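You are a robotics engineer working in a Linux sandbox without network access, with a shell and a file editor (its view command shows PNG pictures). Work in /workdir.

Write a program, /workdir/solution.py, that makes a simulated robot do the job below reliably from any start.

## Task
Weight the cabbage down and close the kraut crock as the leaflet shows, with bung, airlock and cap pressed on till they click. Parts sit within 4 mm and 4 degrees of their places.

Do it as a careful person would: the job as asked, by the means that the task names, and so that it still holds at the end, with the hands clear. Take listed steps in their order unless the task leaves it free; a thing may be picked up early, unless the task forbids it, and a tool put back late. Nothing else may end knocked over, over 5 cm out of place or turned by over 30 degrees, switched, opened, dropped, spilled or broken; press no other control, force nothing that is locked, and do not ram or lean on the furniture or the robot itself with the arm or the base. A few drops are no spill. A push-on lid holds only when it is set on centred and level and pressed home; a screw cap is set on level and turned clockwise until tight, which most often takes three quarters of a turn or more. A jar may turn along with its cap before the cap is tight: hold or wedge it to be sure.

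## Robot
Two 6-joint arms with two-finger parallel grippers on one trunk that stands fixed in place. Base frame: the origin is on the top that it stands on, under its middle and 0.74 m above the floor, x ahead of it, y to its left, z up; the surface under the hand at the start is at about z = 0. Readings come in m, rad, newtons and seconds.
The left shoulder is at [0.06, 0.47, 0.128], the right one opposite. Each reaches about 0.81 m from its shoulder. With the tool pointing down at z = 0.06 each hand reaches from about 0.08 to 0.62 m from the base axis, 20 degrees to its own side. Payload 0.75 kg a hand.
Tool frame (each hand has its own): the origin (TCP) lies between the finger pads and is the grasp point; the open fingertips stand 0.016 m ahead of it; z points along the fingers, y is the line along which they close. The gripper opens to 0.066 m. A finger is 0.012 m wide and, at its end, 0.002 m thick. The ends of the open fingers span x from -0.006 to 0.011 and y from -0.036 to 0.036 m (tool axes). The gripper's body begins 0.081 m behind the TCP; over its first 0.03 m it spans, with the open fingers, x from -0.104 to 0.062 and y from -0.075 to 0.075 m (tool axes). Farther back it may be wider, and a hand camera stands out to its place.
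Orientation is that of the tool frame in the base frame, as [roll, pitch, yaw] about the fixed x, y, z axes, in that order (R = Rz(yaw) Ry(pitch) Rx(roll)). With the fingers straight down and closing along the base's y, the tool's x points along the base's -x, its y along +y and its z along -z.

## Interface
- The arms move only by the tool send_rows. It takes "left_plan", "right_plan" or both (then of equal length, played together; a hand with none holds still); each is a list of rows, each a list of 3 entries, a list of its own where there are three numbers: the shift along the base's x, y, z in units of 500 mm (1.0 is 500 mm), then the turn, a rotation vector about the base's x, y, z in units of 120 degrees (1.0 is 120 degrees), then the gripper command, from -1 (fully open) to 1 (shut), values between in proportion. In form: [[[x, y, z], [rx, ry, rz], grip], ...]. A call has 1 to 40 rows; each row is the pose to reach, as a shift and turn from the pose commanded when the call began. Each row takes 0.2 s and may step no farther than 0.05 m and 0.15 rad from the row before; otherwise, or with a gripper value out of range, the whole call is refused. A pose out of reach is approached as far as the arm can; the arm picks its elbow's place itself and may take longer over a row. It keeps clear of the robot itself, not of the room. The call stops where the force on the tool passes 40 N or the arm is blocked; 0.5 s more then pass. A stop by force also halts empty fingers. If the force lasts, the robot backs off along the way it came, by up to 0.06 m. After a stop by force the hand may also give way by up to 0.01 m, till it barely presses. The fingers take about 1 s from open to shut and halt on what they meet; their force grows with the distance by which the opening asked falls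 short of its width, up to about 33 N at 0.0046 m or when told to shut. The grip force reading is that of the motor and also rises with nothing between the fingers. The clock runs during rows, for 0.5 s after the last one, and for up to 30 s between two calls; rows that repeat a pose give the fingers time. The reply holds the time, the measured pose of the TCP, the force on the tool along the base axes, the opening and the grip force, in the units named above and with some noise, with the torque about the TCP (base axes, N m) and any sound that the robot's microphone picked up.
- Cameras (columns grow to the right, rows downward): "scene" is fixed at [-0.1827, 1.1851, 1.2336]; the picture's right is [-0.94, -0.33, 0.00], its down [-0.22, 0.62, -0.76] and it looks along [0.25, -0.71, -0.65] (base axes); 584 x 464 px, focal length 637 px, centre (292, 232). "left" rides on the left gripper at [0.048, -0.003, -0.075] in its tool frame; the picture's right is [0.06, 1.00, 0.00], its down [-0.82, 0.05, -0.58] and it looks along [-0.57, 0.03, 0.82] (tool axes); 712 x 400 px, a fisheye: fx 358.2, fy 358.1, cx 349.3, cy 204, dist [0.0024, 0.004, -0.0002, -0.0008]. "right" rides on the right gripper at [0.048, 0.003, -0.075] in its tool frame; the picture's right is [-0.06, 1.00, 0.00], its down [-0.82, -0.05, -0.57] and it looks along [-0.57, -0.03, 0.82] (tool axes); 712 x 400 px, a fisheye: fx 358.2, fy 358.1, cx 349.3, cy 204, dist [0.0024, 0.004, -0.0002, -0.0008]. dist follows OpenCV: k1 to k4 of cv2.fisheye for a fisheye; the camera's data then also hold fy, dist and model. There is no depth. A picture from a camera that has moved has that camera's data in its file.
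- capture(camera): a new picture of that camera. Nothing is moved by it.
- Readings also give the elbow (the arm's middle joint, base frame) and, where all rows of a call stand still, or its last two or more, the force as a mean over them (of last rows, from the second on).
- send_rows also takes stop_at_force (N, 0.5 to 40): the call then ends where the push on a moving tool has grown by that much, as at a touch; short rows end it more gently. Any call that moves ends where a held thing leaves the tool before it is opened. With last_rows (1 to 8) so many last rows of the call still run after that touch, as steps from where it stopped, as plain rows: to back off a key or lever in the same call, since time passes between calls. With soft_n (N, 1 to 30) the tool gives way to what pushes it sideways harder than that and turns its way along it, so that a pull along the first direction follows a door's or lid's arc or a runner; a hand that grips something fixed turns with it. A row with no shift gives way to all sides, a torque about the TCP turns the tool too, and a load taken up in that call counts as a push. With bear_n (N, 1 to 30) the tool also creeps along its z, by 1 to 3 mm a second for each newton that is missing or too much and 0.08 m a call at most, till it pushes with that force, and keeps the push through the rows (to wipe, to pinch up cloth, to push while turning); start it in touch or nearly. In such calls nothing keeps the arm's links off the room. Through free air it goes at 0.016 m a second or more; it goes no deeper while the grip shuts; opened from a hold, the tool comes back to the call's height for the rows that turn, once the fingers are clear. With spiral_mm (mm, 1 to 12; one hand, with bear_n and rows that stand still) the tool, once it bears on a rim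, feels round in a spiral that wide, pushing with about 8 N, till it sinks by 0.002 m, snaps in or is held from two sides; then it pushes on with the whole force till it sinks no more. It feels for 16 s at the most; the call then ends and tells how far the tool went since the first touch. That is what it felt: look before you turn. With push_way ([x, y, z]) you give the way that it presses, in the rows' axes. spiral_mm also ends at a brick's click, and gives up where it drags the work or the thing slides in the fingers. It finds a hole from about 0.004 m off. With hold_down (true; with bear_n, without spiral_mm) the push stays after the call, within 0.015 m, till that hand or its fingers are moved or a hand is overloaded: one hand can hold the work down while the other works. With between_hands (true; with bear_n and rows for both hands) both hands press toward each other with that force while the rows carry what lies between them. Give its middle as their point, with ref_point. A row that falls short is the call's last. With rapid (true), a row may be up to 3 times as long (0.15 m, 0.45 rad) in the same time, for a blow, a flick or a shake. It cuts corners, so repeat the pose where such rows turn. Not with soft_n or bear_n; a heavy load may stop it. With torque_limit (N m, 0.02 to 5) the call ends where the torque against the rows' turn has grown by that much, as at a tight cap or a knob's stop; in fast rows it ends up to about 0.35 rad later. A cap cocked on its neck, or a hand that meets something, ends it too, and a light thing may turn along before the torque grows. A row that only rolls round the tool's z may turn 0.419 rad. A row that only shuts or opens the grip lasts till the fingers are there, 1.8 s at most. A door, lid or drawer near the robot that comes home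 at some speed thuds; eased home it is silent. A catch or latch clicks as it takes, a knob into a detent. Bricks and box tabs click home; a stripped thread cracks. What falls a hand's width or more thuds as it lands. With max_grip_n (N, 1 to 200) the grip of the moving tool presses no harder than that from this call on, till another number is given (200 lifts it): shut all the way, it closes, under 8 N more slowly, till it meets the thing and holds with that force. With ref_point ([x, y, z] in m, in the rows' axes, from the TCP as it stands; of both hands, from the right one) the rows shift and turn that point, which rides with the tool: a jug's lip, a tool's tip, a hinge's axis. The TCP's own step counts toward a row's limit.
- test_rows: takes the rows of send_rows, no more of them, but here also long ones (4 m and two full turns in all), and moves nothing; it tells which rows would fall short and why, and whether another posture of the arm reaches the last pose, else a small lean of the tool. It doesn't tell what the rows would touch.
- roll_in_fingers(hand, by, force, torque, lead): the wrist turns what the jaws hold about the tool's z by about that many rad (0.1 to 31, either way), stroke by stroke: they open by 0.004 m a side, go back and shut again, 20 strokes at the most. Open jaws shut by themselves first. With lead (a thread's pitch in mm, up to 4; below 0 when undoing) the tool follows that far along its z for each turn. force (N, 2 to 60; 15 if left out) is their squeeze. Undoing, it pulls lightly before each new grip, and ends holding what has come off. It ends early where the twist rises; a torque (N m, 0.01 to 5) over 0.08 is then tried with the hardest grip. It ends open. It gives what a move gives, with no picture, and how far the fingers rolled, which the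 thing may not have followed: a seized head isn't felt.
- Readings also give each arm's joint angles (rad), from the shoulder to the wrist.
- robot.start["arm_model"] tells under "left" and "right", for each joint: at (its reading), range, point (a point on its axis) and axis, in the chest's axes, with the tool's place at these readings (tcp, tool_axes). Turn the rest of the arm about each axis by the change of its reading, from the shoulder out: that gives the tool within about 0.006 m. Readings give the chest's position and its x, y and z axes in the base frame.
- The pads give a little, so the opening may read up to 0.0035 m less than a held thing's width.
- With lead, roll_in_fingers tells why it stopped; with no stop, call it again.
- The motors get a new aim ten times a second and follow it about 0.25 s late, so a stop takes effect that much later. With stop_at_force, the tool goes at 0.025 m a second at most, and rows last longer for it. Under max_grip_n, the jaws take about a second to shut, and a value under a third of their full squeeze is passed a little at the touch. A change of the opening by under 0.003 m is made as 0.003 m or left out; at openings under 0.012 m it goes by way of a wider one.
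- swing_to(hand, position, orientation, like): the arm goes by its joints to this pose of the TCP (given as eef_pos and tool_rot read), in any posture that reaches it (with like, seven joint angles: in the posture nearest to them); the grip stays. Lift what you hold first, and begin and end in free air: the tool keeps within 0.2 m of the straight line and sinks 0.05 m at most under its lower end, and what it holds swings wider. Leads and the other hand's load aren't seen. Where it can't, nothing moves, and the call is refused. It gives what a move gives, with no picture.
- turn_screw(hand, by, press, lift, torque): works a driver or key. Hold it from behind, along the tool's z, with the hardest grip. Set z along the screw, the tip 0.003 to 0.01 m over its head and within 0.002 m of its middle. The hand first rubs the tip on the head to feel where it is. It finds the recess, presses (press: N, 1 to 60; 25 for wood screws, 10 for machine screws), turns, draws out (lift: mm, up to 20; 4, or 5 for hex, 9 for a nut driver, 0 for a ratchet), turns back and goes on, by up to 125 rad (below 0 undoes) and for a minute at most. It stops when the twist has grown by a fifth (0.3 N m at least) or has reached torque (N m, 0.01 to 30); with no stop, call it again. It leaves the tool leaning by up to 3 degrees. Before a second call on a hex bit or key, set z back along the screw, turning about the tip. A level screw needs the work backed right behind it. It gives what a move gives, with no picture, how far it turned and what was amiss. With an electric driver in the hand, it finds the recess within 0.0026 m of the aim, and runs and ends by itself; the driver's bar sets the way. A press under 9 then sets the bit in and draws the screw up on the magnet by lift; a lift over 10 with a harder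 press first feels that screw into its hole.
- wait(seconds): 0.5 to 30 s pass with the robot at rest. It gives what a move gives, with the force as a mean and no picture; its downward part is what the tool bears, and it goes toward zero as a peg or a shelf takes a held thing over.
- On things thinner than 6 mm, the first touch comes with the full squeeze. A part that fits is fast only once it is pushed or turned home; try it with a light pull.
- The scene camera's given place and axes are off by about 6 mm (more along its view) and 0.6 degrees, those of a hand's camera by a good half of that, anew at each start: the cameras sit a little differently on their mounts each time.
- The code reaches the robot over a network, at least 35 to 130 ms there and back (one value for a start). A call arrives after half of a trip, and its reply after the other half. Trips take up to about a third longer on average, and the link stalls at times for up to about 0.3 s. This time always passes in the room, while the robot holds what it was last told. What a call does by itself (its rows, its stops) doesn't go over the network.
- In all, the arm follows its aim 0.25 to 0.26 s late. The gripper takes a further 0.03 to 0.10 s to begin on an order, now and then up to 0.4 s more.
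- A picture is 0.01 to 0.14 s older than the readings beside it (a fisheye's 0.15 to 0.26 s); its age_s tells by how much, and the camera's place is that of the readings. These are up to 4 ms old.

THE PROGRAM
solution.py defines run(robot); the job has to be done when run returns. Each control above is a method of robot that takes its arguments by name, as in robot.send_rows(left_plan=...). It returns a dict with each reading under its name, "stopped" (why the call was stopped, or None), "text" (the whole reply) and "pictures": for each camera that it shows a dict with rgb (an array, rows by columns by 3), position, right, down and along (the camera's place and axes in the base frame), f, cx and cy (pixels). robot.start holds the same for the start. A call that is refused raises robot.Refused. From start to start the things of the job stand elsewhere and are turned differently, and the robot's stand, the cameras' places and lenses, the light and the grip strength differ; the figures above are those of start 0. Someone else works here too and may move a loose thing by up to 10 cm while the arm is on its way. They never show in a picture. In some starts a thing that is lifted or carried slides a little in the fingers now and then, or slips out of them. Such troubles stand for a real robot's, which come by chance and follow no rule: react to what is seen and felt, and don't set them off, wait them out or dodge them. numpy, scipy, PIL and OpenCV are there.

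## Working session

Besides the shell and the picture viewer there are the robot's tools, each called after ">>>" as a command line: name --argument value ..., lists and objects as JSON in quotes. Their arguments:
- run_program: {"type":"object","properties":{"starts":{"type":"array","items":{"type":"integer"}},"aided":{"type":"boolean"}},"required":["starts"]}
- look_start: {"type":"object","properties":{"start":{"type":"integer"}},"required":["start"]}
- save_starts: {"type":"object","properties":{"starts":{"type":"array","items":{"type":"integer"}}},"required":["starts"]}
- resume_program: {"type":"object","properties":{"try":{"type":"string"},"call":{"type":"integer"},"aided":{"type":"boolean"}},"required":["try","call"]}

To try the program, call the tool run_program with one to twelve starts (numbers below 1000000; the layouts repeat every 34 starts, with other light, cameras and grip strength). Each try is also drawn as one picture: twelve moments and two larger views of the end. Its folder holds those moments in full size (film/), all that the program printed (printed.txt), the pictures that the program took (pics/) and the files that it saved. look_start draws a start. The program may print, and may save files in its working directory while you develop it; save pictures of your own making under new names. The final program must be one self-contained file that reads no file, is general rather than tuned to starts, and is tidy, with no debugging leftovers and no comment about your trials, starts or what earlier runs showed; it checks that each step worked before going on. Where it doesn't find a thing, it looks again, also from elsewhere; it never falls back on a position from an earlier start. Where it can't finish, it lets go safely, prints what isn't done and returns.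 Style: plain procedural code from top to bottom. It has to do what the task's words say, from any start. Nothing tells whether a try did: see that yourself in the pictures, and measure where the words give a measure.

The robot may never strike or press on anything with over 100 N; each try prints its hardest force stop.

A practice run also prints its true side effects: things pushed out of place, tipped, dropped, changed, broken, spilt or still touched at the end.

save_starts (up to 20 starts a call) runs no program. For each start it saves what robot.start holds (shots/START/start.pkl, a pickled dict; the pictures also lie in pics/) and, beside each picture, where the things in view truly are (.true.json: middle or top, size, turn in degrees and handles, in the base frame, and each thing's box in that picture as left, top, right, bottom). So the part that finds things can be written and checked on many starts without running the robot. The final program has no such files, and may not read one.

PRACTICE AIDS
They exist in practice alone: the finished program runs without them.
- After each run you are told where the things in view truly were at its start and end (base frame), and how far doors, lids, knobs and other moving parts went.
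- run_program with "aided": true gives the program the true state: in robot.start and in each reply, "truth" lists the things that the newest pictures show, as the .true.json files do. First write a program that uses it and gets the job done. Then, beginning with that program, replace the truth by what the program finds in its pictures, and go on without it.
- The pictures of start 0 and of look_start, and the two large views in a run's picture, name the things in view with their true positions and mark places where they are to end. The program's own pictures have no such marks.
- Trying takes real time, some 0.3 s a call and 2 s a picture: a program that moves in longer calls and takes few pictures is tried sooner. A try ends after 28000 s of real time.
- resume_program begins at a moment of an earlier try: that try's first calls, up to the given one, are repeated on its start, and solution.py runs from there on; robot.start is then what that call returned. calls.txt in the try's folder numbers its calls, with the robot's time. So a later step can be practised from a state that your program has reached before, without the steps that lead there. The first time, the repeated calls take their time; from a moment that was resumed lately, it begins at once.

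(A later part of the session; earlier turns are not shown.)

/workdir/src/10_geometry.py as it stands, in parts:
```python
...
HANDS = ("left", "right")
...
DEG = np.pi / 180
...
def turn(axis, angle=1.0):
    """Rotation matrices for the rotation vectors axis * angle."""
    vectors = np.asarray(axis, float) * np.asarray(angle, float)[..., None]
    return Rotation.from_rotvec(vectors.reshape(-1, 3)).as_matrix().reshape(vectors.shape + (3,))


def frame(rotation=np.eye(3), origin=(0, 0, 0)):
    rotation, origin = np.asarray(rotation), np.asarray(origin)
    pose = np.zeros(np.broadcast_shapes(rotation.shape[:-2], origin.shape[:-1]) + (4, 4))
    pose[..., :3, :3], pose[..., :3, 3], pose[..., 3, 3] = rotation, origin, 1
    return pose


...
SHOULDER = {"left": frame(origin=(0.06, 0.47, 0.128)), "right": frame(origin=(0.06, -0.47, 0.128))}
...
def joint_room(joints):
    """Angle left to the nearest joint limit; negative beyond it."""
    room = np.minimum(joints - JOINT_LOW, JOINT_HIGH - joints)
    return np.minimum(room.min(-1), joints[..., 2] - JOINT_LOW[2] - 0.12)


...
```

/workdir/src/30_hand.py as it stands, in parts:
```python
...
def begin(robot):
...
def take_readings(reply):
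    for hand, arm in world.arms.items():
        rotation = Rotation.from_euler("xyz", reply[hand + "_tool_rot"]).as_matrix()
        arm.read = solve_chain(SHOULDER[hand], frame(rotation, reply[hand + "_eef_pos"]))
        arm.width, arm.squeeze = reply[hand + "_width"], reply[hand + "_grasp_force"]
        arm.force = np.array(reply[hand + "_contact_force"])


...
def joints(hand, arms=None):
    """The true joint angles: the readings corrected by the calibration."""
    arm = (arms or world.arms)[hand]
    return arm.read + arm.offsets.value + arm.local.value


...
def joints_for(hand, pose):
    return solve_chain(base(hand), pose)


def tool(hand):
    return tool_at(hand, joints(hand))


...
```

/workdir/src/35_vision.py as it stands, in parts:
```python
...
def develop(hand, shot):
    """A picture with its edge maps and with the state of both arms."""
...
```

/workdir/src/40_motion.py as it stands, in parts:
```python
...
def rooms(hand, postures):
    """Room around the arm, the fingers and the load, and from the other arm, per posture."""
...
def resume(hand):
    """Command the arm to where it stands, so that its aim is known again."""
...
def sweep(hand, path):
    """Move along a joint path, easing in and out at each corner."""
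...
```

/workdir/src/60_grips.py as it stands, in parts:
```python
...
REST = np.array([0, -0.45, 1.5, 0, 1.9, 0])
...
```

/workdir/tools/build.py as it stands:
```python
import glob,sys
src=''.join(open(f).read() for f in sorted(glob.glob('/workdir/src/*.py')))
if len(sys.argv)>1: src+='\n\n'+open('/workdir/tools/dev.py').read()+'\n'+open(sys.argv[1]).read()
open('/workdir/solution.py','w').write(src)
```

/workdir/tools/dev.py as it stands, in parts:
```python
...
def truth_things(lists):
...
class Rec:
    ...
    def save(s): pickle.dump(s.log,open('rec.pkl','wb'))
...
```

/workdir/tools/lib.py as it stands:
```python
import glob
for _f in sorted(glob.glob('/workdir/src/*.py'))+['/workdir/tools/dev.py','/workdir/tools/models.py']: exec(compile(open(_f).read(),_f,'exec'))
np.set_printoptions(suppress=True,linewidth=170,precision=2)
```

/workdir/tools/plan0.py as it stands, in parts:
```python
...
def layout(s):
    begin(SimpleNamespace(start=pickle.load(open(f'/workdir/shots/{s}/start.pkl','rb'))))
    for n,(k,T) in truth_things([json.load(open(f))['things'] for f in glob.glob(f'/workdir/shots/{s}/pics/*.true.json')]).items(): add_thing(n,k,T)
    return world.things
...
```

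```bash
cd /workdir && sed -n '/== bung/,$p' runs/015_start18/printed.txt | cut -c1-150 | awk '/lower/{ if ($0 ~ /heard/ || n++%3==0) print; next} {print}' | head -120
```

```text
== bung cost 3.1
lean 0.0097 0.0001 xz -0.0 lift 0.026 [0.7 0.4 1.6 0.  1.1 2.1] [1.1 0.2 1.6 0.  1.4 0.9]
watch True
gripped bung 0.0248 27.5 [ 0.4 -0.4  0.3 -3.1 -2.4  1.4]
    gauge [] [0. 0. 0. 0. 0. 0.]
    gauge [] [0. 0. 0. 0. 0. 0.]
   TRUTH bung [0.404, -0.184, 0.039] [0.025, 0.053] tilt 0 yaw 175.0 | est [ 403.6 -183.9   25.1] tilt 0.5
    gauge [('l', np.float64(0.46), 0), ('r', np.float64(0.5), 1)] [-0.1  0.2 -0.1 -4.9  7.4  1.2]
    gauge [('l', np.float64(0.47), 0), ('r', np.float64(0.51), 1)] [ 0.1  0.2 -0.2 -6.1 13.7  6.3]
   TRUTH bung [0.222, -0.098, 0.184] [0.17, 0.198] tilt 1 yaw -91.0 | est [221.5 -97.5 169.7] tilt 0.5
aligned [ 0.2  0.2 20.4  2.7  1.   0.1]
  lower 0 [-0.   0.4 19.6  2.1  2.9  0.1] [1.4 1.4 4.2] 0.0296 []
  lower 0 [-0.3  0.1 15.4 -3.5  0.9  0.6] [-0.1  0.3  4.3] 0.0296 []
  lower 4 [-0.4 -0.7 13.2 -7.   1.9  0.8] [2.6 5.2 4. ] 0.0296 []
  lower 3 [-0.1 -0.7  8.1 -1.6  1.7 -0.1] [1.1 3.7 2.8] 0.0296 []
  lower 2 [ 0.  -0.5  3.4 -0.9 -0.2  0.8] [1.6 2.4 3.8] 0.0296 []
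  lower 3 [ 0.1  0.1  1.3 -0.5 -1.1  1.1] [0.9 1.5 7.4] 0.0296 []
  lower 12 [ 0.1  0.5  1.1  2.  -2.4  1.4] [ 1.3  1.7 15. ] 0.0296 []
  lower 21 [ 0.3  0.4  0.9  3.6 -4.   1.6] [ 2.6  4.4 20.7] 0.0296 []
  lower 24 [-0.1  0.  -0.   2.  -2.4  1.6] [-1.1 -1.4 16.4] 0.0296 ['heard: snap']
  lower 33 [-0.1  0.2 -0.1  3.9 -1.7  1.6] [-1.3 -1.6 27. ] 0.0296 []
  lower 42 [-0.2  0.3 -0.4  3.9 -1.7  1.7] [ 1.3  4.1 36.3] 0.0296 []
click False
    gauge [('l', np.float64(0.42), 0), ('r', np.float64(0.47), 1)] [ 0.1  0.1 -0.4 -9.5  9.6 -1.9]
    gauge [('r', np.float64(0.57), 0)] [  0.9   0.3  -0.9 -17.9  30.7  -4.8]
   TRUTH bung [0.222, -0.099, 0.156] [0.142, 0.17] tilt 0 yaw -92.0 | est [221.4 -98.1 141.6] tilt 0.8
       right ['bung'] q0.75 s0 v0.98 True
       left ['bung'] q0.74 s2 v0.70 True
       left ['crock'] q0.74 s1 v0.54 True
       left ['lid'] q0.67 s2 v0.50 True
   TRUTH bung [0.222, -0.099, 0.156] [0.142, 0.17] tilt 0 yaw -92.0 | est [222.  -98.8 142.1] tilt 0.4
== airlock cost 3.5
lean 22.5 67.5 xz -0.9239 lift 0.038 [ 0.1  0.1  2.3 -0.4  1.  -0.8] [ 0.7  0.   2.1  1.3  1.3 -2. ]
watch True
gripped airlock 0.034 27.4 [ 0.8 -0.4  0.4 -6.  -3.  -1.1]
    gauge [('r', np.float64(0.85), 0)] [ 0.5  0.6 -0.1 -1.5  4.4  9.5]
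    gauge [('r', np.float64(0.84), 0)] [ 0.5  0.6 -0.2 -0.7  5.2 10. ]
   TRUTH airlock [0.32, -0.514, 0.046] [0.028, 0.064] tilt 90 yaw 39.0 | est [ 301.5 -551.8   47.1] tilt 90.6
    gauge [('l', np.float64(0.51), 1), ('r', np.float64(0.62), 1)] [-0.4 -0.1  0.9  1.9 -6.8 -3.2]
    gauge [('l', np.float64(0.52), 0), ('r', np.float64(0.62), 2)] [-0.4 -0.1  1.   4.3 -6.4 -2.4]
   TRUTH airlock [0.221, -0.098, 0.224] [0.182, 0.265] tilt 1 yaw -55.0 | est [221.1 -98.  182.5] tilt 0.7
aligned [-0.7  0.3 31.8  2.   1.3 -3.2]
  lower 3 [-0.3 -0.5 28.4 -2.1 -1.   1.1] [-0.1  0.3  3.2] 0.0337 []
  lower 0 [-0.1 -0.4 24.  -0.  -2.6  0.3] [1.2 0.5 5.6] 0.0337 []
  lower 3 [ 0.3 -0.5 18.9 -4.3 -1.5 -1.9] [-1.9 -0.9  1.5] 0.0337 []
  lower 0 [ 0.4 -0.2 15.1 -1.9 -3.3  4.3] [0.8 0.4 3.4] 0.0337 []
  lower 1 [-0.1 -0.3  9.  -2.7  0.3  2.3] [2.1 0.9 3.5] 0.0337 []
  lower 3 [-0.5 -0.4  5.8  0.5  3.5 -2.3] [ 1.  -0.7  5.4] 0.0337 []
  lower 7 [-0.3  0.1  5.6  4.9  4.9 -2.9] [-6.2 -3.   7.5] 0.0337 []
  lower 16 [-0.2  0.3  5.6  3.3  3.4 -3.9] [-3.4 -4.6 11.6] 0.0337 []
  lower 25 [-0.2  0.2  4.4  0.7  3.5 -3.2] [ 2.5 -0.5 21.6] 0.0337 ['heard: snap']
  lower 23 [-0.1  0.2  4.4  0.3  4.  -3.3] [-0.3 -3.1 19.9] 0.0337 []
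  lower 32 [-0.1  0.4  4.   1.2  3.  -3. ] [-4.1 -3.9 21.6] 0.0337 []
  lower 41 [-0.2  0.4  2.5 -0.1  1.6 -4.8] [ 0.   0.1 29. ] 0.0337 []
  lower 45 [ 0.1 -0.1 -1.8 -4.9 -2.9 -3.2] [ 0.2  1.8 34.5] 0.0329 []
click False
    gauge [('r', np.float64(0.39), 21)] [-3.3 -0.2 -1.6  2.9  4.6 -5.1]
    gauge [('l', np.float64(0.56), 5), ('r', np.float64(0.73), 4)] [ -5.8  -0.3  -1.9   6.4 -11.   -5.4]
   TRUTH airlock [0.222, -0.099, 0.189] [0.148, 0.23] tilt 0 yaw -50.0 | est [222.2 -98.3 147.3] tilt 0.6
       right ['airlock'] q0.47 s1 v0.42 True
       left ['airlock'] q0.51 s4 v0.74 True
       left ['crock'] q0.73 s0 v0.53 True
   TRUTH airlock [0.222, -0.099, 0.189] [0.148, 0.23] tilt 0 yaw -50.0 | est [222.4 -98.6 147.7] tilt 0.3
== float cost 3.2
lean 0.0153 0.0001 xz -0.0 lift 0.034 [ 0.1  0.   2.2  0.   0.9 -1.8] [1.1 0.1 1.3 0.  1.7 1.9]
watch True
gripped float 0.0204 27.2 [ 0.7 -0.4 -0.9 -1.4 -0.5 -4.7]
    gauge [('r', np.float64(0.78), 1)] [ 0.1 -0.   0.3  2.6  8.3  0.7]
    gauge [('r', np.float64(0.79), 0)] [-0.  -0.   0.8  2.9 11.7  3.4]
   TRUTH float [0.369, -0.442, 0.045] [0.029, 0.062] tilt 0 yaw -175.0 | est [ 366.8 -442.1   27.9] tilt 0.6
    gauge [('l', np.float64(0.8), 14), ('r', np.float64(0.78), 4)] [0.4 0.  2.7 1.2 1.5 0.8]
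    gauge [('l', np.float64(0.8), 1), ('r', np.float64(0.83), 1)] [0.2 0.  3.9 0.2 4.7 1.5]
   TRUTH float [0.222, -0.098, 0.258] [0.241, 0.274] tilt 0 yaw 28.0 | est [222.2 -97.8 242. ] tilt 0.1
aligned [ 0.5  0.2 26.4  4.4 -0.8 -5.1]
    gauge [('r', np.float64(0.72), 3)] [ 0.2 -0.1  0.6  1.6 14.5 -0.6]
    gauge [('r', np.float64(0.77), 0)] [-0.4 -0.2  1.8  4.2 12.1 -4.3]
   TRUTH float [0.223, -0.099, 0.226] [0.209, 0.242] tilt 1 yaw 28.0 | est [222.5 -98.6 209.1] tilt 0.9
       right ['airlock'] q0.48 s1 v1.00 True
       left ['crock'] q0.75 s1 v0.67 True
       left ['lid'] q0.69 s5 v0.57 True
       left ['airlock'] q0.68 s1 v0.85 True
   TRUTH float [0.222, -0.099, 0.207] [0.19, 0.223] tilt 0 yaw 31.0 | est [221.6 -98.4 184.2] tilt 0.9
== cap cost 3.1
lean 0.0059 0.0001 xz -0.0 lift 0.022 [ 0.1  0.3  1.9  0.   0.9 -0.9] [1.1 0.1 1.4 0.  1.6 2.2]
watch True
gripped cap 0.0407 27.0 [-0.3  0.2 -0.7 -1.   3.4  2.5]
    gauge [('r', np.float64(0.73), 0)] [ 0.1  0.1 -0.2 -0.1  8.8  1.5]
    gauge [('r', np.float64(0.73), 0)] [ 0.1  0.1 -0.3  0.4 10.8  5.5]
   TRUTH cap [0.457, -0.431, 0.031] [0.025, 0.038] tilt 1 yaw 104.0 | est [ 455.4 -431.3   25.2] tilt 1.1
    gauge [('l', np.float64(0.82), 6), ('r', np.float64(0.75), 3)] [ 0.1 -0.1 -0.1 -1.1 -5.1 -1.6]
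    gauge [('l', np.float64(0.84), 0), ('r', np.float64(0.75), 2)] [ 0.1 -0.  -0.2 -0.8 -6.7 -3. ]
   TRUTH cap [0.222, -0.099, 0.25] [0.243, 0.257] tilt 1 yaw -15.0 | est [222.1 -98.9 243.3] tilt 0.4
aligned [ 0.6  0.5 13.7 -0.7 -0.6 -4.7]
  lower 1 [ 0.9 -0.1  8.7 -0.7  1.  -1.7] [ 6.3 12.5  5.5] 0.0407 []
  lower 0 [ 0.6  0.6  4.1 -1.5  0.3 -1. ] [ 4.9 11.4  6. ] 0.0407 []
  lower 3 [ 0.4  0.1  1.5  6.2 -4.1  1.6] [4.2 7.6 7.8] 0.0407 []
  lower 12 [ 0.2  0.1  1.2  3.4 -3.6  1.6] [ 2.7  4.  15.6] 0.0407 []
  lower 18 [-0.  -0.2 -0.   1.7 -1.1  1.8] [ 1.3  4.7 18.6] 0.0407 ['heard: snap']
  lower 24 [-0.1  0.  -0.1  1.7 -1.1  1.8] [ 2.7  3.6 25.1] 0.0407 []
  lower 33 [-0.1  0.1 -0.3  4.5 -1.6  2.9] [ 0.1 -1.4 26.5] 0.0407 []
  lower 42 [-0.1  0.1 -0.5  3.4 -3.6  1.9] [-0.4  1.1 33. ] 0.0407 []
TROUBLE the right arm was stopped: stopped in row 3 (right hand): the force on the tool passed its limit at 40 N (the readings are from after the stop
Traceback (most recent call last):
  File "solution.py", line 1208, in run
    try: one(robot,*step);break
         ~~~^^^^^^^^^^^^^
  File "solution.py", line 1191, in one
    if force: print('click',lower(hand,G(),force,0.012))
                            ~~~~~^^^^^^^^^^^^^^^^^^^^^^
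  File "solution.py", line 1158, in follow
    a=tool(hand);r=_follow(hand,postures,push);arm=world.arms[hand]
                   ~~~~~~~^^^^^^^^^^^^^^^^^^^^
  File "solution.py", line 755, in follow
    reply = send(hand, aims + aims[-1:])
  File "solution.py", line 733, in send
```

```bash
cd /workdir
cat > /tmp/s.py <<'E'
exec(open('/workdir/tools/plan0.py').read().split("if __name__")[0])
V=[(25,.30,10,0,0),(-5,.19,0,0,0),(-15,.40,15,10,30),(-40,.19,0,-10,-30),(-45,.42,15,-10,-30),(-70,.40,15,10,20),(-75,.19,0,0,30)]
layout(0)
for w,r,l,s,ro in V:
    P=SHOULDER['left']@frame(turn(Z,w*DEG))@frame(turn(Y,np.pi-l*DEG)@turn(X,s*DEG)@turn(Z,ro*DEG),(r,0,.33-.128));q=joints_for('left',P);print(q,joint_room(q).round(2))
for s in range(34):
    T=layout(s);o=f'{s:2d} '
    for h in HANDS:
        q=joints(h);o+=f' {tool(h)[:3,3].round(2)} q{q.round(1)} room {rooms(h,q[None])[0,:2].min():.3f}'
    if s%3==0 or s in(1,2): print(o)
E
python /tmp/s.py
```

```text
[ 0.44 -0.26  1.51  0.    1.71 -0.  ] 0.39
[-0.09 -0.49  1.69  0.    1.94 -0.  ] 0.16
[-0.16  0.02  1.23 -0.2   1.64  0.61] 0.46
[-0.88 -0.49  1.7   0.19  1.96 -0.64] 0.14
[-0.88  0.09  1.14  0.2   1.66 -0.6 ] 0.44
[-1.12  0.02  1.23 -0.2   1.64  0.43] 0.46
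[-1.31 -0.49  1.69  0.    1.94  0.52] 0.16
 0  [0.35 0.06 0.25] q[-1.   0.7  0.5 -0.   2.  -1. ] room 0.163 [ 0.4  -0.47  0.24] q[-0.  -0.1  1.6 -0.   1.6 -0. ] room 0.092
 1  [0.35 0.06 0.25] q[-1.   0.6  0.6  0.   2.  -0.9] room 0.168 [ 0.3  -0.47  0.33] q[ 0.  -0.3  1.6 -0.   1.9  0. ] room 0.175
 2  [0.34 0.11 0.25] q[-0.9  0.4  1.   0.   1.8 -0.9] room 0.187 [ 0.37 -0.2   0.25] q[0.7 0.2 1.3 0.  1.7 0.7] room 0.193
 3  [0.33 0.13 0.25] q[-0.9  0.3  1.1 -0.   1.7 -0.9] room 0.194 [ 0.27 -0.11  0.25] q[1.1 0.2 1.2 0.  1.7 1. ] room 0.191
 6  [0.3  0.18 0.25] q[-0.9  0.1  1.4  0.   1.7 -0.9] room 0.204 [ 0.35 -0.06  0.25] q[1.  0.7 0.5 0.  2.  1. ] room 0.162
 9  [0.26 0.12 0.3 ] q[-1.   0.2  1.   0.   1.9 -1. ] room 0.171 [ 0.3  -0.47  0.32] q[-0.  -0.3  1.6 -0.   1.9 -0. ] room 0.175
12  [0.33 0.13 0.25] q[-0.9  0.3  1.1  0.   1.8 -0.9] room 0.192 [ 0.28 -0.07  0.25] q[ 1.1  0.4  1.  -0.   1.8  1.1] room 0.104
15  [0.32 0.14 0.25] q[-0.9  0.2  1.2 -0.   1.7 -0.9] room 0.197 [ 0.3  -0.47  0.33] q[ 0.  -0.3  1.6 -0.   1.9 -0. ] room 0.175
18  [0.3  0.47 0.32] q[-0.  -0.3  1.6 -0.   1.9  0. ] room 0.175 [ 0.3  -0.47  0.32] q[ 0.  -0.3  1.6 -0.   1.9  0. ] room 0.175
21  [0.32 0.16 0.25] q[-0.9  0.2  1.3 -0.   1.7 -0.9] room 0.199 [ 0.3  -0.47  0.32] q[ 0.  -0.3  1.6 -0.   1.9  0. ] room 0.175
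24  [0.28 0.08 0.28] q[-1.1  0.4  0.8 -0.   1.9 -1.1] room 0.166 [ 0.3  -0.47  0.32] q[ 0.  -0.3  1.6  0.   1.9  0. ] room 0.175
27  [0.35 0.05 0.25] q[-1.   0.7  0.4  0.   2.  -1. ] room 0.161 [ 0.4  -0.47  0.25] q[-0.  -0.1  1.6  0.   1.7 -0. ] room 0.066
30  [0.28 0.09 0.28] q[-1.1  0.3  0.9  0.   1.9 -1.1] room 0.172 [ 0.45 -0.17  0.25] q[0.7 0.6 0.7 0.  1.9 0.6] room 0.112
33  [0.3  0.47 0.33] q[-0.  -0.3  1.6  0.   1.9 -0. ] room 0.175 [ 0.3  -0.47  0.32] q[-0.  -0.3  1.6  0.   1.9 -0. ] room 0.175
```

```bash
cd /workdir && cat > src/50_find.py <<'E'


# ---------------------------------------------------------------- finding the things

# Postures of the left arm, high over the table, whose pictures cover its half; the right arm mirrors them.
SURVEY = np.array([[0.45, -0.25, 1.5, 0, 1.7, 0], [-0.1, -0.5, 1.7, 0, 1.95, 0], [-0.15, 0, 1.25, -0.2, 1.65, 0.6],
                   [-0.9, 0.1, 1.15, 0.2, 1.65, -0.6], [-1.15, 0, 1.25, -0.2, 1.65, 0.4],
                   [-1.3, -0.5, 1.7, 0, 1.95, 0.5], [-0.7, -0.5, 1.7, 0.2, 1.95, -0.6]])
MIRROR = {"left": 1, "right": np.array([-1, 1, 1, -1, 1, -1])}
E
cat > exp/surv.py <<'E'
def run(robot):
    robot=Rec(robot);begin(robot)
    try:
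        for h in HANDS:
            resume(h);sweep(h,[joints(h),np.r_[joints(h)[0],REST[1:]],REST])
        for h in HANDS:
            for q in SURVEY*MIRROR[h]:
                sweep(h,[joints(h),q]);robot.capture(camera=h)
            sweep(h,[joints(h),REST])
        robot.capture(camera='scene')
    finally: robot.save()
E
python tools/build.py exp/surv.py; df -h /workdir | tail -1; du -sh runs
```

```text
/dev/vda        252G  2.3G   79G   3% /
784M	runs
```

>>> run_program --starts '[34,37,39,43,46,50,53,57,60,63,64,67]' --aided true

```text
start 34: the program ran to its end; ended at 66 s after 35 calls; force stops 0; side effects: none; picture: runs/016_start34/film.png
truly, at the start (base frame, m): kraut crock middle [0.238, -0.097, 0.066], turned -91.0 degrees; wooden follower middle [0.258, 0.079, 0.022], turned -88.0 degrees; half weight middle [0.122, 0.127, 0.017], turned 180.0 degrees; half weight middle [0.487, 0.256, 0.017], turned -129.0 degrees; rubber gasket middle [0.418, 0.026, 0.018], turned -88.0 degrees; crock lid middle [0.164, -0.27, 0.019], turned 1.0 degrees; red float middle [0.387, -0.112, 0.017], turned -74.0 degrees; rubber bung middle [0.451, -0.268, 0.014], turned 2.0 degrees; airlock middle [0.46, -0.153, 0.018], turned -154.0 degrees; airlock cap middle [0.309, -0.431, 0.007], turned 140.0 degrees; kraut tamper middle [0.48, -0.62, 0.127], turned -90.0 degrees; pickling salt box middle [0.3, -0.65, 0.055], turned -98.0 degrees; ring rest middle [0.418, 0.026, 0.008], turned -88.0 degrees; drying block middle [0.404, -0.283, 0.015], turned -95.0 degrees; leaflet middle [0.641, -0.045, 0.133], turned -90.0 degrees
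truly, at the end (base frame, m): kraut crock middle [0.238, -0.097, 0.066], turned -91.0 degrees; wooden follower middle [0.258, 0.079, 0.022], turned -88.0 degrees; half weight middle [0.122, 0.127, 0.017], turned 180.0 degrees; half weight middle [0.487, 0.256, 0.017], turned -129.0 degrees; rubber gasket middle [0.418, 0.026, 0.018], turned -88.0 degrees; crock lid middle [0.164, -0.27, 0.019], turned 1.0 degrees; red float middle [0.387, -0.112, 0.017], turned -74.0 degrees; rubber bung middle [0.451, -0.268, 0.014], turned 2.0 degrees; airlock middle [0.46, -0.153, 0.018], turned -154.0 degrees; airlock cap middle [0.309, -0.431, 0.007], turned 140.0 degrees; cabbage middle [0.3, 0.465, 0.068], turned -70.0 degrees; pickling salt box middle [0.3, -0.65, 0.055], turned -98.0 degrees; cabbage middle [0.5, 0.445, 0.068], turned 50.0 degrees; kraut tamper middle [0.48, -0.62, 0.127], turned -90.0 degrees; drying block middle [0.404, -0.283, 0.015], turned -95.0 degrees

start 37: the program ran to its end; ended at 67 s after 35 calls; force stops 0; side effects: none; picture: runs/016_start37/film.png
truly, at the start (base frame, m): kraut crock middle [0.28, 0.0, 0.066], turned -90.0 degrees; wooden follower middle [0.174, 0.177, 0.022], turned 79.0 degrees; half weight middle [0.298, 0.355, 0.017], turned -144.0 degrees; half weight middle [0.458, 0.339, 0.017], turned 114.0 degrees; rubber gasket middle [0.411, 0.175, 0.018], turned -87.0 degrees; crock lid middle [0.205, -0.188, 0.019], turned -74.0 degrees; red float middle [0.338, -0.343, 0.017], turned -80.0 degrees; rubber bung middle [0.389, -0.302, 0.014], turned 37.0 degrees; airlock middle [0.078, -0.14, 0.018], turned -167.0 degrees; airlock cap middle [0.473, -0.268, 0.007], turned 19.0 degrees;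 ring rest middle [0.411, 0.175, 0.008], turned -87.0 degrees; drying block middle [0.405, -0.165, 0.015], turned -90.0 degrees; leaflet middle [0.634, 0.029, 0.133], turned -98.0 degrees
truly, at the end (base frame, m): kraut crock middle [0.28, 0.0, 0.066], turned -90.0 degrees; wooden follower middle [0.174, 0.177, 0.022], turned 79.0 degrees; half weight middle [0.298, 0.355, 0.017], turned -144.0 degrees; half weight middle [0.458, 0.339, 0.017], turned 114.0 degrees; rubber gasket middle [0.411, 0.175, 0.018], turned -87.0 degrees; crock lid middle [0.205, -0.188, 0.019], turned -74.0 degrees; red float middle [0.338, -0.343, 0.017], turned -80.0 degrees; rubber bung middle [0.389, -0.302, 0.014], turned 37.0 degrees; airlock middle [0.078, -0.14, 0.018], turned -167.0 degrees; airlock cap middle [0.473, -0.268, 0.007], turned 19.0 degrees; cabbage middle [0.3, 0.565, 0.068], turned -70.0 degrees; pickling salt box middle [0.3, -0.55, 0.055], turned -98.0 degrees; kraut tamper middle [0.48, -0.52, 0.127], turned -90.0 degrees; cabbage middle [0.5, 0.545, 0.068], turned 50.0 degrees

start 39: the program ran to its end; ended at 59 s after 35 calls; force stops 0; side effects: none; picture: runs/016_start39/film.png
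truly, at the start (base frame, m): kraut crock middle [0.232, -0.144, 0.066], turned -92.0 degrees; wooden follower middle [0.184, 0.052, 0.022], turned -126.0 degrees; half weight middle [0.155, 0.235, 0.017], turned -83.0 degrees; half weight middle [0.417, 0.183, 0.017], turned -101.0 degrees; rubber gasket middle [0.411, 0.013, 0.018], turned -90.0 degrees; crock lid middle [0.225, -0.333, 0.019], turned -80.0 degrees; red float middle [0.292, -0.564, 0.017], turned -147.0 degrees; rubber bung middle [0.461, -0.35, 0.014], turned 18.0 degrees; airlock middle [0.258, -0.478, 0.018], turned -137.0 degrees; airlock cap middle [0.419, -0.491, 0.007], turned 176.0 degrees; cabbage middle [0.3, 0.415, 0.068], turned -70.0 degrees; cabbage middle [0.5, 0.395, 0.068], turned 50.0 degrees; pickling salt box middle [0.3, -0.7, 0.055], turned -98.0 degrees; drying block middle [0.405, -0.315, 0.015], turned -90.0 degrees; kraut tamper middle [0.48, -0.67, 0.127], turned -90.0 degrees; leaflet middle [0.617, -0.251, 0.133], turned -93.0 degrees
truly, at the end (base frame, m): kraut crock middle [0.232, -0.144, 0.066], turned -92.0 degrees; wooden follower middle [0.184, 0.052, 0.022], turned -126.0 degrees; half weight middle [0.155, 0.235, 0.017], turned -83.0 degrees; half weight middle [0.417, 0.183, 0.017], turned -101.0 degrees; rubber gasket middle [0.411, 0.013, 0.018], turned -90.0 degrees; crock lid middle [0.225, -0.333, 0.019], turned -80.0 degrees; red float middle [0.292, -0.564, 0.017], turned -147.0 degrees; rubber bung middle [0.461, -0.35, 0.014], turned 18.0 degrees; airlock middle [0.258, -0.478, 0.018], turned -137.0 degrees; airlock cap middle [0.419, -0.491, 0.007], turned 176.0 degrees; cabbage middle [0.3, 0.415, 0.068], turned -70.0 degrees; cabbage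 middle [0.5, 0.395, 0.068], turned 50.0 degrees; pickling salt box middle [0.3, -0.7, 0.055], turned -98.0 degrees; kraut tamper middle [0.48, -0.67, 0.127], turned -90.0 degrees; drying block middle [0.405, -0.315, 0.015], turned -90.0 degrees

start 43: the program ran to its end; ended at 62 s after 35 calls; force stops 0; side effects: none; picture: runs/016_start43/film.png
truly, at the start (base frame, m): kraut crock middle [0.233, -0.007, 0.066], turned -112.0 degrees; wooden follower middle [0.188, 0.22, 0.022], turned -88.0 degrees; half weight middle [0.222, 0.371, 0.017], turned -156.0 degrees; half weight middle [0.438, 0.381, 0.017], turned 172.0 degrees; rubber gasket middle [0.423, 0.146, 0.018], turned -90.0 degrees; crock lid middle [0.171, -0.253, 0.019], turned -146.0 degrees; red float middle [0.378, -0.294, 0.017], turned -164.0 degrees; rubber bung middle [0.457, -0.109, 0.014], turned 162.0 degrees; airlock middle [0.446, -0.002, 0.018], turned -111.0 degrees; airlock cap middle [0.516, -0.279, 0.007], turned -135.0 degrees; ring rest middle [0.423, 0.146, 0.008], turned -90.0 degrees; pickling salt box middle [0.3, -0.55, 0.055], turned -98.0 degrees; kraut tamper middle [0.48, -0.52, 0.127], turned -90.0 degrees; leaflet middle [0.638, 0.041, 0.133], turned -84.0 degrees; cabbage middle [0.3, 0.565, 0.068], turned -70.0 degrees; drying block middle [0.413, -0.177, 0.015], turned -90.0 degrees
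truly, at the end (base frame, m): kraut crock middle [0.233, -0.007, 0.066], turned -112.0 degrees; wooden follower middle [0.188, 0.22, 0.022], turned -88.0 degrees; half weight middle [0.222, 0.371, 0.017], turned -156.0 degrees; half weight middle [0.438, 0.381, 0.017], turned 172.0 degrees; rubber gasket middle [0.423, 0.146, 0.018], turned -90.0 degrees; crock lid middle [0.171, -0.253, 0.019], turned -146.0 degrees; red float middle [0.378, -0.294, 0.017], turned -164.0 degrees; rubber bung middle [0.457, -0.109, 0.014], turned 162.0 degrees; airlock middle [0.446, -0.002, 0.018], turned -111.0 degrees; airlock cap middle [0.516, -0.279, 0.007], turned -135.0 degrees; cabbage middle [0.3, 0.565, 0.068], turned -70.0 degrees; pickling salt box middle [0.3, -0.55, 0.055], turned -98.0 degrees; kraut tamper middle [0.48, -0.52, 0.127], turned -90.0 degrees; cabbage middle [0.5, 0.545, 0.068], turned 50.0 degrees

start 46: the program ran to its end; ended at 61 s after 35 calls; force stops 0; side effects: none; picture: runs/016_start46/film.png
truly, at the start (base frame, m): kraut crock middle [0.248, -0.002, 0.066], turned -92.0 degrees; wooden follower middle [0.188, 0.155, 0.022], turned -178.0 degrees; half weight middle [0.118, 0.32, 0.017], turned 85.0 degrees; half weight middle [0.415, 0.354, 0.017], turned 120.0 degrees; rubber gasket middle [0.397, 0.183, 0.018], turned -91.0 degrees; crock lid middle [0.149, -0.302, 0.019], turned 30.0 degrees; red float middle [0.338, -0.356, 0.017], turned -179.0 degrees; rubber bung middle [0.329, -0.292, 0.014], turned 34.0 degrees; airlock middle [0.422, -0.046, 0.018], turned 43.0 degrees; airlock cap middle [0.319, -0.229, 0.007], turned -160.0 degrees; ring rest middle [0.397, 0.183, 0.008], turned -91.0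 degrees; pickling salt box middle [0.3, -0.55, 0.055], turned -98.0 degrees; kraut tamper middle [0.48, -0.52, 0.127], turned -90.0 degrees; drying block middle [0.405, -0.165, 0.015], turned -90.0 degrees; leaflet middle [0.63, -0.107, 0.133], turned -83.0 degrees
truly, at the end (base frame, m): kraut crock middle [0.248, -0.002, 0.066], turned -92.0 degrees; wooden follower middle [0.188, 0.155, 0.022], turned -178.0 degrees; half weight middle [0.118, 0.32, 0.017], turned 85.0 degrees; half weight middle [0.415, 0.354, 0.017], turned 120.0 degrees; rubber gasket middle [0.397, 0.183, 0.018], turned -91.0 degrees; crock lid middle [0.149, -0.302, 0.019], turned 30.0 degrees; red float middle [0.338, -0.356, 0.017], turned -179.0 degrees; rubber bung middle [0.329, -0.292, 0.014], turned 34.0 degrees; airlock middle [0.422, -0.046, 0.018], turned 43.0 degrees; airlock cap middle [0.319, -0.229, 0.007], turned -160.0 degrees; cabbage middle [0.3, 0.565, 0.068], turned -70.0 degrees; pickling salt box middle [0.3, -0.55, 0.055], turned -98.0 degrees; kraut tamper middle [0.48, -0.52, 0.127], turned -90.0 degrees; cabbage middle [0.5, 0.545, 0.068], turned 50.0 degrees

start 50: the program ran to its end; ended at 62 s after 35 calls; force stops 0; side effects: none; picture: runs/016_start50/film.png
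truly, at the start (base frame, m): kraut crock middle [0.203, -0.012, 0.066], turned -85.0 degrees; wooden follower middle [0.204, 0.205, 0.022], turned -108.0 degrees; half weight middle [0.045, 0.192, 0.017], turned -104.0 degrees; half weight middle [0.279, 0.362, 0.017], turned 12.0 degrees; rubber gasket middle [0.39, 0.105, 0.018], turned -108.0 degrees; crock lid middle [0.087, -0.223, 0.019], turned 53.0 degrees; red float middle [0.317, -0.241, 0.017], turned -171.0 degrees; rubber bung middle [0.268, -0.178, 0.014], turned 82.0 degrees; airlock middle [0.451, -0.196, 0.018], turned -90.0 degrees; airlock cap middle [0.251, -0.409, 0.007], turned 57.0 degrees; kraut tamper middle [0.43, -0.52, 0.127], turned -90.0 degrees; ring rest middle [0.39, 0.105, 0.008], turned -108.0 degrees; pickling salt box middle [0.25, -0.55, 0.055], turned -98.0 degrees; leaflet middle [0.601, -0.028, 0.133], turned -90.0 degrees; drying block middle [0.37, -0.143, 0.015], turned -55.0 degrees
truly, at the end (base frame, m): kraut crock middle [0.203, -0.012, 0.066], turned -85.0 degrees; wooden follower middle [0.204, 0.205, 0.022], turned -108.0 degrees; half weight middle [0.045, 0.192, 0.017], turned -104.0 degrees; half weight middle [0.279, 0.362, 0.017], turned 12.0 degrees; rubber gasket middle [0.39, 0.105, 0.018], turned -108.0 degrees; crock lid middle [0.087, -0.223, 0.019], turned 53.0 degrees; red float middle [0.317, -0.241, 0.017], turned -171.0 degrees; rubber bung middle [0.268, -0.178, 0.014], turned 82.0 degrees; airlock middle [0.451, -0.196, 0.018], turned -90.0 degrees; airlock cap middle [0.251, -0.409, 0.007], turned 57.0 degrees; cabbage middle [0.25, 0.565, 0.068], turned -70.0 degrees; pickling salt box middle [0.25, -0.55, 0.055], turned -98.0 degrees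; kraut tamper middle [0.43, -0.52, 0.127], turned -90.0 degrees; cabbage middle [0.45, 0.545, 0.068], turned 50.0 degrees

start 53: the program ran to its end; ended at 61 s after 35 calls; force stops 0; side effects: none; picture: runs/016_start53/film.png
truly, at the start (base frame, m): kraut crock middle [0.28, 0.0, 0.066], turned -90.0 degrees; wooden follower middle [0.23, 0.215, 0.022], turned -101.0 degrees; half weight middle [0.221, 0.383, 0.017], turned 167.0 degrees; half weight middle [0.554, 0.313, 0.017], turned 57.0 degrees; rubber gasket middle [0.451, 0.11, 0.018], turned -92.0 degrees; crock lid middle [0.135, -0.264, 0.019], turned -175.0 degrees; red float middle [0.211, -0.111, 0.017], turned -8.0 degrees; rubber bung middle [0.403, -0.349, 0.014], turned -91.0 degrees; airlock middle [0.458, -0.111, 0.018], turned 94.0 degrees; airlock cap middle [0.58, -0.295, 0.007], turned -57.0 degrees; pickling salt box middle [0.3, -0.55, 0.055], turned -98.0 degrees; kraut tamper middle [0.48, -0.52, 0.127], turned -90.0 degrees; ring rest middle [0.451, 0.11, 0.008], turned -92.0 degrees; cabbage middle [0.3, 0.565, 0.068], turned -70.0 degrees; drying block middle [0.405, -0.165, 0.015], turned -90.0 degrees
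truly, at the end (base frame, m): kraut crock middle [0.28, 0.0, 0.066], turned -90.0 degrees; wooden follower middle [0.23, 0.215, 0.022], turned -101.0 degrees; half weight middle [0.221, 0.383, 0.017], turned 167.0 degrees; half weight middle [0.554, 0.313, 0.017], turned 57.0 degrees; rubber gasket middle [0.451, 0.11, 0.018], turned -92.0 degrees; crock lid middle [0.135, -0.264, 0.019], turned -175.0 degrees; red float middle [0.211, -0.111, 0.017], turned -8.0 degrees; rubber bung middle [0.403, -0.349, 0.014], turned -91.0 degrees; airlock middle [0.458, -0.111, 0.018], turned 94.0 degrees; airlock cap middle [0.58, -0.295, 0.007], turned -57.0 degrees; cabbage middle [0.3, 0.565, 0.068], turned -70.0 degrees; pickling salt box middle [0.3, -0.55, 0.055], turned -98.0 degrees; kraut tamper middle [0.48, -0.52, 0.127], turned -90.0 degrees; cabbage middle [0.5, 0.545, 0.068], turned 50.0 degrees

start 57: the program ran to its end; ended at 66 s after 35 calls; force stops 0; side effects: none; picture: runs/016_start57/film.png
truly, at the start (base frame, m): kraut crock middle [0.272, -0.004, 0.066], turned -90.0 degrees; wooden follower middle [0.222, 0.159, 0.022], turned -81.0 degrees; half weight middle [0.176, 0.298, 0.017], turned -29.0 degrees; half weight middle [0.508, 0.333, 0.017], turned 179.0 degrees; rubber gasket middle [0.428, 0.2, 0.018], turned -103.0 degrees; crock lid middle [0.258, -0.188, 0.019], turned 77.0 degrees; red float middle [0.416, -0.037, 0.017], turned 0.0 degrees; rubber bung middle [0.378, -0.394, 0.014], turned -69.0 degrees; airlock middle [0.22, -0.349, 0.018], turned 121.0 degrees; airlock cap middle [0.465, -0.318, 0.007], turned -38.0 degrees; drying block middle [0.405, -0.165, 0.015], turned -90.0 degrees; ring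 rest middle [0.428, 0.2, 0.008], turned -103.0 degrees; leaflet middle [0.65, 0.007, 0.133], turned -93.0 degrees; cabbage middle [0.3, 0.565, 0.068], turned -70.0 degrees; cabbage middle [0.5, 0.545, 0.068], turned 50.0 degrees
truly, at the end (base frame, m): kraut crock middle [0.272, -0.004, 0.066], turned -90.0 degrees; wooden follower middle [0.222, 0.159, 0.022], turned -81.0 degrees; half weight middle [0.176, 0.298, 0.017], turned -29.0 degrees; half weight middle [0.508, 0.333, 0.017], turned 179.0 degrees; rubber gasket middle [0.428, 0.2, 0.018], turned -103.0 degrees; crock lid middle [0.258, -0.188, 0.019], turned 77.0 degrees; red float middle [0.416, -0.037, 0.017], turned 0.0 degrees; rubber bung middle [0.378, -0.394, 0.014], turned -69.0 degrees; airlock middle [0.22, -0.349, 0.018], turned 121.0 degrees; airlock cap middle [0.465, -0.318, 0.007], turned -38.0 degrees; cabbage middle [0.3, 0.565, 0.068], turned -70.0 degrees; pickling salt box middle [0.3, -0.55, 0.055], turned -98.0 degrees; kraut tamper middle [0.48, -0.52, 0.127], turned -90.0 degrees; cabbage middle [0.5, 0.545, 0.068], turned 50.0 degrees

start 60: the program ran to its end; ended at 63 s after 35 calls; force stops 0; side effects: none; picture: runs/016_start60/film.png
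truly, at the start (base frame, m): kraut crock middle [0.249, -0.095, 0.066], turned -84.0 degrees; wooden follower middle [0.211, 0.092, 0.022], turned -95.0 degrees; half weight middle [0.231, 0.25, 0.017], turned 101.0 degrees; half weight middle [0.561, 0.162, 0.017], turned -81.0 degrees; rubber gasket middle [0.42, 0.055, 0.018], turned -90.0 degrees; crock lid middle [0.132, -0.297, 0.019], turned -168.0 degrees; red float middle [0.266, -0.345, 0.017], turned 112.0 degrees; rubber bung middle [0.327, -0.42, 0.014], turned 59.0 degrees; airlock middle [0.462, -0.334, 0.018], turned 89.0 degrees; airlock cap middle [0.432, -0.506, 0.007], turned 152.0 degrees; kraut tamper middle [0.48, -0.62, 0.127], turned -90.0 degrees; pickling salt box middle [0.3, -0.65, 0.055], turned -98.0 degrees; ring rest middle [0.42, 0.055, 0.008], turned -90.0 degrees; drying block middle [0.405, -0.265, 0.015], turned -90.0 degrees; leaflet middle [0.637, -0.134, 0.133], turned -95.0 degrees
truly, at the end (base frame, m): kraut crock middle [0.249, -0.095, 0.066], turned -84.0 degrees; wooden follower middle [0.211, 0.092, 0.022], turned -95.0 degrees; half weight middle [0.231, 0.25, 0.017], turned 101.0 degrees; half weight middle [0.561, 0.162, 0.017], turned -81.0 degrees; rubber gasket middle [0.42, 0.055, 0.018], turned -90.0 degrees; crock lid middle [0.132, -0.297, 0.019], turned -168.0 degrees; red float middle [0.266, -0.345, 0.017], turned 112.0 degrees; rubber bung middle [0.327, -0.42, 0.014], turned 59.0 degrees; airlock middle [0.462, -0.334, 0.018], turned 89.0 degrees; airlock cap middle [0.432, -0.506, 0.007], turned 152.0 degrees; cabbage middle [0.3, 0.465, 0.068], turned -70.0 degrees; pickling salt box middle [0.3, -0.65, 0.055], turned -98.0 degrees; cabbage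 middle [0.5, 0.445, 0.068], turned 50.0 degrees; kraut tamper middle [0.48, -0.62, 0.127], turned -90.0 degrees; drying block middle [0.405, -0.265, 0.015], turned -90.0 degrees

start 63: the program ran to its end; ended at 66 s after 35 calls; force stops 0; side effects: none; picture: runs/016_start63/film.png
truly, at the start (base frame, m): kraut crock middle [0.27, -0.051, 0.066], turned 180.0 degrees; wooden follower middle [0.224, 0.224, 0.022], turned -108.0 degrees; half weight middle [0.379, 0.356, 0.017], turned 31.0 degrees; half weight middle [0.202, 0.39, 0.017], turned 41.0 degrees; rubber gasket middle [0.41, 0.142, 0.018], turned -78.0 degrees; crock lid middle [0.166, -0.256, 0.019], turned -105.0 degrees; red float middle [0.38, -0.419, 0.017], turned -177.0 degrees; rubber bung middle [0.371, -0.324, 0.014], turned -114.0 degrees; airlock middle [0.298, -0.411, 0.018], turned 47.0 degrees; airlock cap middle [0.447, -0.033, 0.007], turned -157.0 degrees; ring rest middle [0.41, 0.142, 0.008], turned -78.0 degrees; drying block middle [0.357, -0.238, 0.015], turned -73.0 degrees; leaflet middle [0.629, -0.072, 0.133], turned -92.0 degrees
truly, at the end (base frame, m): kraut crock middle [0.27, -0.051, 0.066], turned 180.0 degrees; wooden follower middle [0.224, 0.224, 0.022], turned -108.0 degrees; half weight middle [0.379, 0.356, 0.017], turned 31.0 degrees; half weight middle [0.202, 0.39, 0.017], turned 41.0 degrees; rubber gasket middle [0.41, 0.142, 0.018], turned -78.0 degrees; crock lid middle [0.166, -0.256, 0.019], turned -105.0 degrees; red float middle [0.38, -0.419, 0.017], turned -177.0 degrees; rubber bung middle [0.371, -0.324, 0.014], turned -114.0 degrees; airlock middle [0.298, -0.411, 0.018], turned 47.0 degrees; airlock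 cap middle [0.447, -0.033, 0.007], turned -157.0 degrees; cabbage middle [0.3, 0.565, 0.068], turned -70.0 degrees; pickling salt box middle [0.3, -0.55, 0.055], turned -98.0 degrees; kraut tamper middle [0.48, -0.52, 0.127], turned -90.0 degrees; cabbage middle [0.5, 0.545, 0.068], turned 50.0 degrees; drying block middle [0.357, -0.238, 0.015], turned -73.0 degrees

start 64: the program ran to its end; ended at 64 s after 35 calls; force stops 0; side effects: none; picture: runs/016_start64/film.png
truly, at the start (base frame, m): kraut crock middle [0.272, -0.01, 0.066], turned -89.0 degrees; wooden follower middle [0.26, 0.172, 0.022], turned -81.0 degrees; half weight middle [0.301, 0.293, 0.017], turned 171.0 degrees; half weight middle [0.456, 0.339, 0.017], turned 159.0 degrees; rubber gasket middle [0.42, 0.155, 0.018], turned -90.0 degrees; crock lid middle [0.133, -0.184, 0.019], turned 5.0 degrees; red float middle [0.417, -0.073, 0.017], turned 11.0 degrees; rubber bung middle [0.483, -0.152, 0.014], turned -82.0 degrees; airlock middle [0.379, -0.39, 0.018], turned 10.0 degrees; airlock cap middle [0.133, -0.316, 0.007], turned 45.0 degrees; ring rest middle [0.42, 0.155, 0.008], turned -90.0 degrees; drying block middle [0.396, -0.192, 0.015], turned -75.0 degrees; kraut tamper middle [0.48, -0.52, 0.127], turned -90.0 degrees; leaflet middle [0.644, 0.002, 0.133], turned -96.0 degrees; pickling salt box middle [0.3, -0.55, 0.055], turned -98.0 degrees
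truly, at the end (base frame, m): kraut crock middle [0.272, -0.01, 0.066], turned -89.0 degrees; wooden follower middle [0.26, 0.172, 0.022], turned -81.0 degrees; half weight middle [0.301, 0.293, 0.017], turned 171.0 degrees; half weight middle [0.456, 0.339, 0.017], turned 159.0 degrees; rubber gasket middle [0.42, 0.155, 0.018], turned -90.0 degrees; crock lid middle [0.133, -0.184, 0.019], turned 5.0 degrees; red float middle [0.417, -0.073, 0.017], turned 11.0 degrees; rubber bung middle [0.483, -0.152, 0.014], turned -82.0 degrees; airlock middle [0.379, -0.39, 0.018], turned 10.0 degrees; airlock cap middle [0.133, -0.316, 0.007], turned 45.0 degrees; cabbage middle [0.3, 0.565, 0.068], turned -70.0 degrees; pickling salt box middle [0.3, -0.55, 0.055], turned -98.0 degrees; kraut tamper middle [0.48, -0.52, 0.127], turned -90.0 degrees; cabbage middle [0.5, 0.545, 0.068], turned 50.0 degrees

start 67: the program ran to its end; ended at 59 s after 35 calls; force stops 0; side effects: none; picture: runs/016_start67/film.png
truly, at the start (base frame, m): kraut crock middle [0.175, -0.146, 0.066], turned -176.0 degrees; wooden follower middle [0.171, 0.044, 0.022], turned -179.0 degrees; half weight middle [0.263, 0.189, 0.017], turned -87.0 degrees; half weight middle [0.395, 0.158, 0.017], turned -5.0 degrees; rubber gasket middle [0.428, 0.013, 0.018], turned -84.0 degrees; crock lid middle [0.232, -0.413, 0.019], turned -111.0 degrees; red float middle [0.439, -0.472, 0.017], turned -142.0 degrees; rubber bung middle [0.305, -0.013, 0.014], turned 43.0 degrees; airlock middle [0.513, -0.361, 0.018], turned -138.0 degrees; airlock cap middle [0.396, -0.561, 0.007], turned -111.0 degrees; cabbage middle [0.3, 0.415, 0.068], turned -70.0 degrees; cabbage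 middle [0.5, 0.395, 0.068], turned 50.0 degrees; pickling salt box middle [0.3, -0.7, 0.055], turned -98.0 degrees; kraut tamper middle [0.48, -0.67, 0.127], turned -90.0 degrees; drying block middle [0.429, -0.313, 0.015], turned -66.0 degrees
truly, at the end (base frame, m): kraut crock middle [0.175, -0.146, 0.066], turned -176.0 degrees; wooden follower middle [0.171, 0.044, 0.022], turned -179.0 degrees; half weight middle [0.263, 0.189, 0.017], turned -87.0 degrees; half weight middle [0.395, 0.158, 0.017], turned -5.0 degrees; rubber gasket middle [0.428, 0.013, 0.018], turned -84.0 degrees; crock lid middle [0.232, -0.413, 0.019], turned -111.0 degrees; red float middle [0.439, -0.472, 0.017], turned -142.0 degrees; rubber bung middle [0.305, -0.013, 0.014], turned 43.0 degrees; airlock middle [0.513, -0.361, 0.018], turned -138.0 degrees; airlock cap middle [0.396, -0.561, 0.007], turned -111.0 degrees; cabbage middle [0.3, 0.415, 0.068], turned -70.0 degrees; cabbage middle [0.5, 0.395, 0.068], turned 50.0 degrees; pickling salt box middle [0.3, -0.7, 0.055], turned -98.0 degrees; kraut tamper middle [0.48, -0.67, 0.127], turned -90.0 degrees; drying block middle [0.429, -0.313, 0.015], turned -66.0 degrees
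```

```bash
cd /workdir
cat > tools/surv.py <<'E'
exec(open('/workdir/tools/lib.py').read())
import sys,time
STARTS=[34,37,39,43,46,50,53,57,60,63,64,67]
def load(s,run='016'):
    L=pickle.load(open(glob.glob(f'/workdir/runs/{run}_start{s}/rec.pkl')[0],'rb'));begin(SimpleNamespace(start=L[0][2]));P=[]
    for n,kw,r,_ in L[1:]:
        if n!='capture': take_readings(r)
        elif kw['camera']!='scene' and len(P)<14: P.append(develop(kw['camera'],r['pictures'][kw['camera']]))
    return P,truth_things([r['truth'] for _,_,r,_ in L if 'truth' in r]),L
E
python - <<'E'
exec(open('/workdir/tools/surv.py').read())
ims=[]
for s,ks in((37,(0,3,9,10)),(63,(0,4,7,9)),(50,(1,3,9,10))):
    P,T,L=load(s);ims+=[cv2.resize(P[k].rgb[::-1,::-1,::-1],None,fx=.6,fy=.6,interpolation=cv2.INTER_AREA) for k in ks]
cv2.imwrite('view/m.jpg',np.vstack([np.hstack(ims[i:i+4]) for i in (0,4,8)]),[1,92])
E
```

```text
(no output)
```

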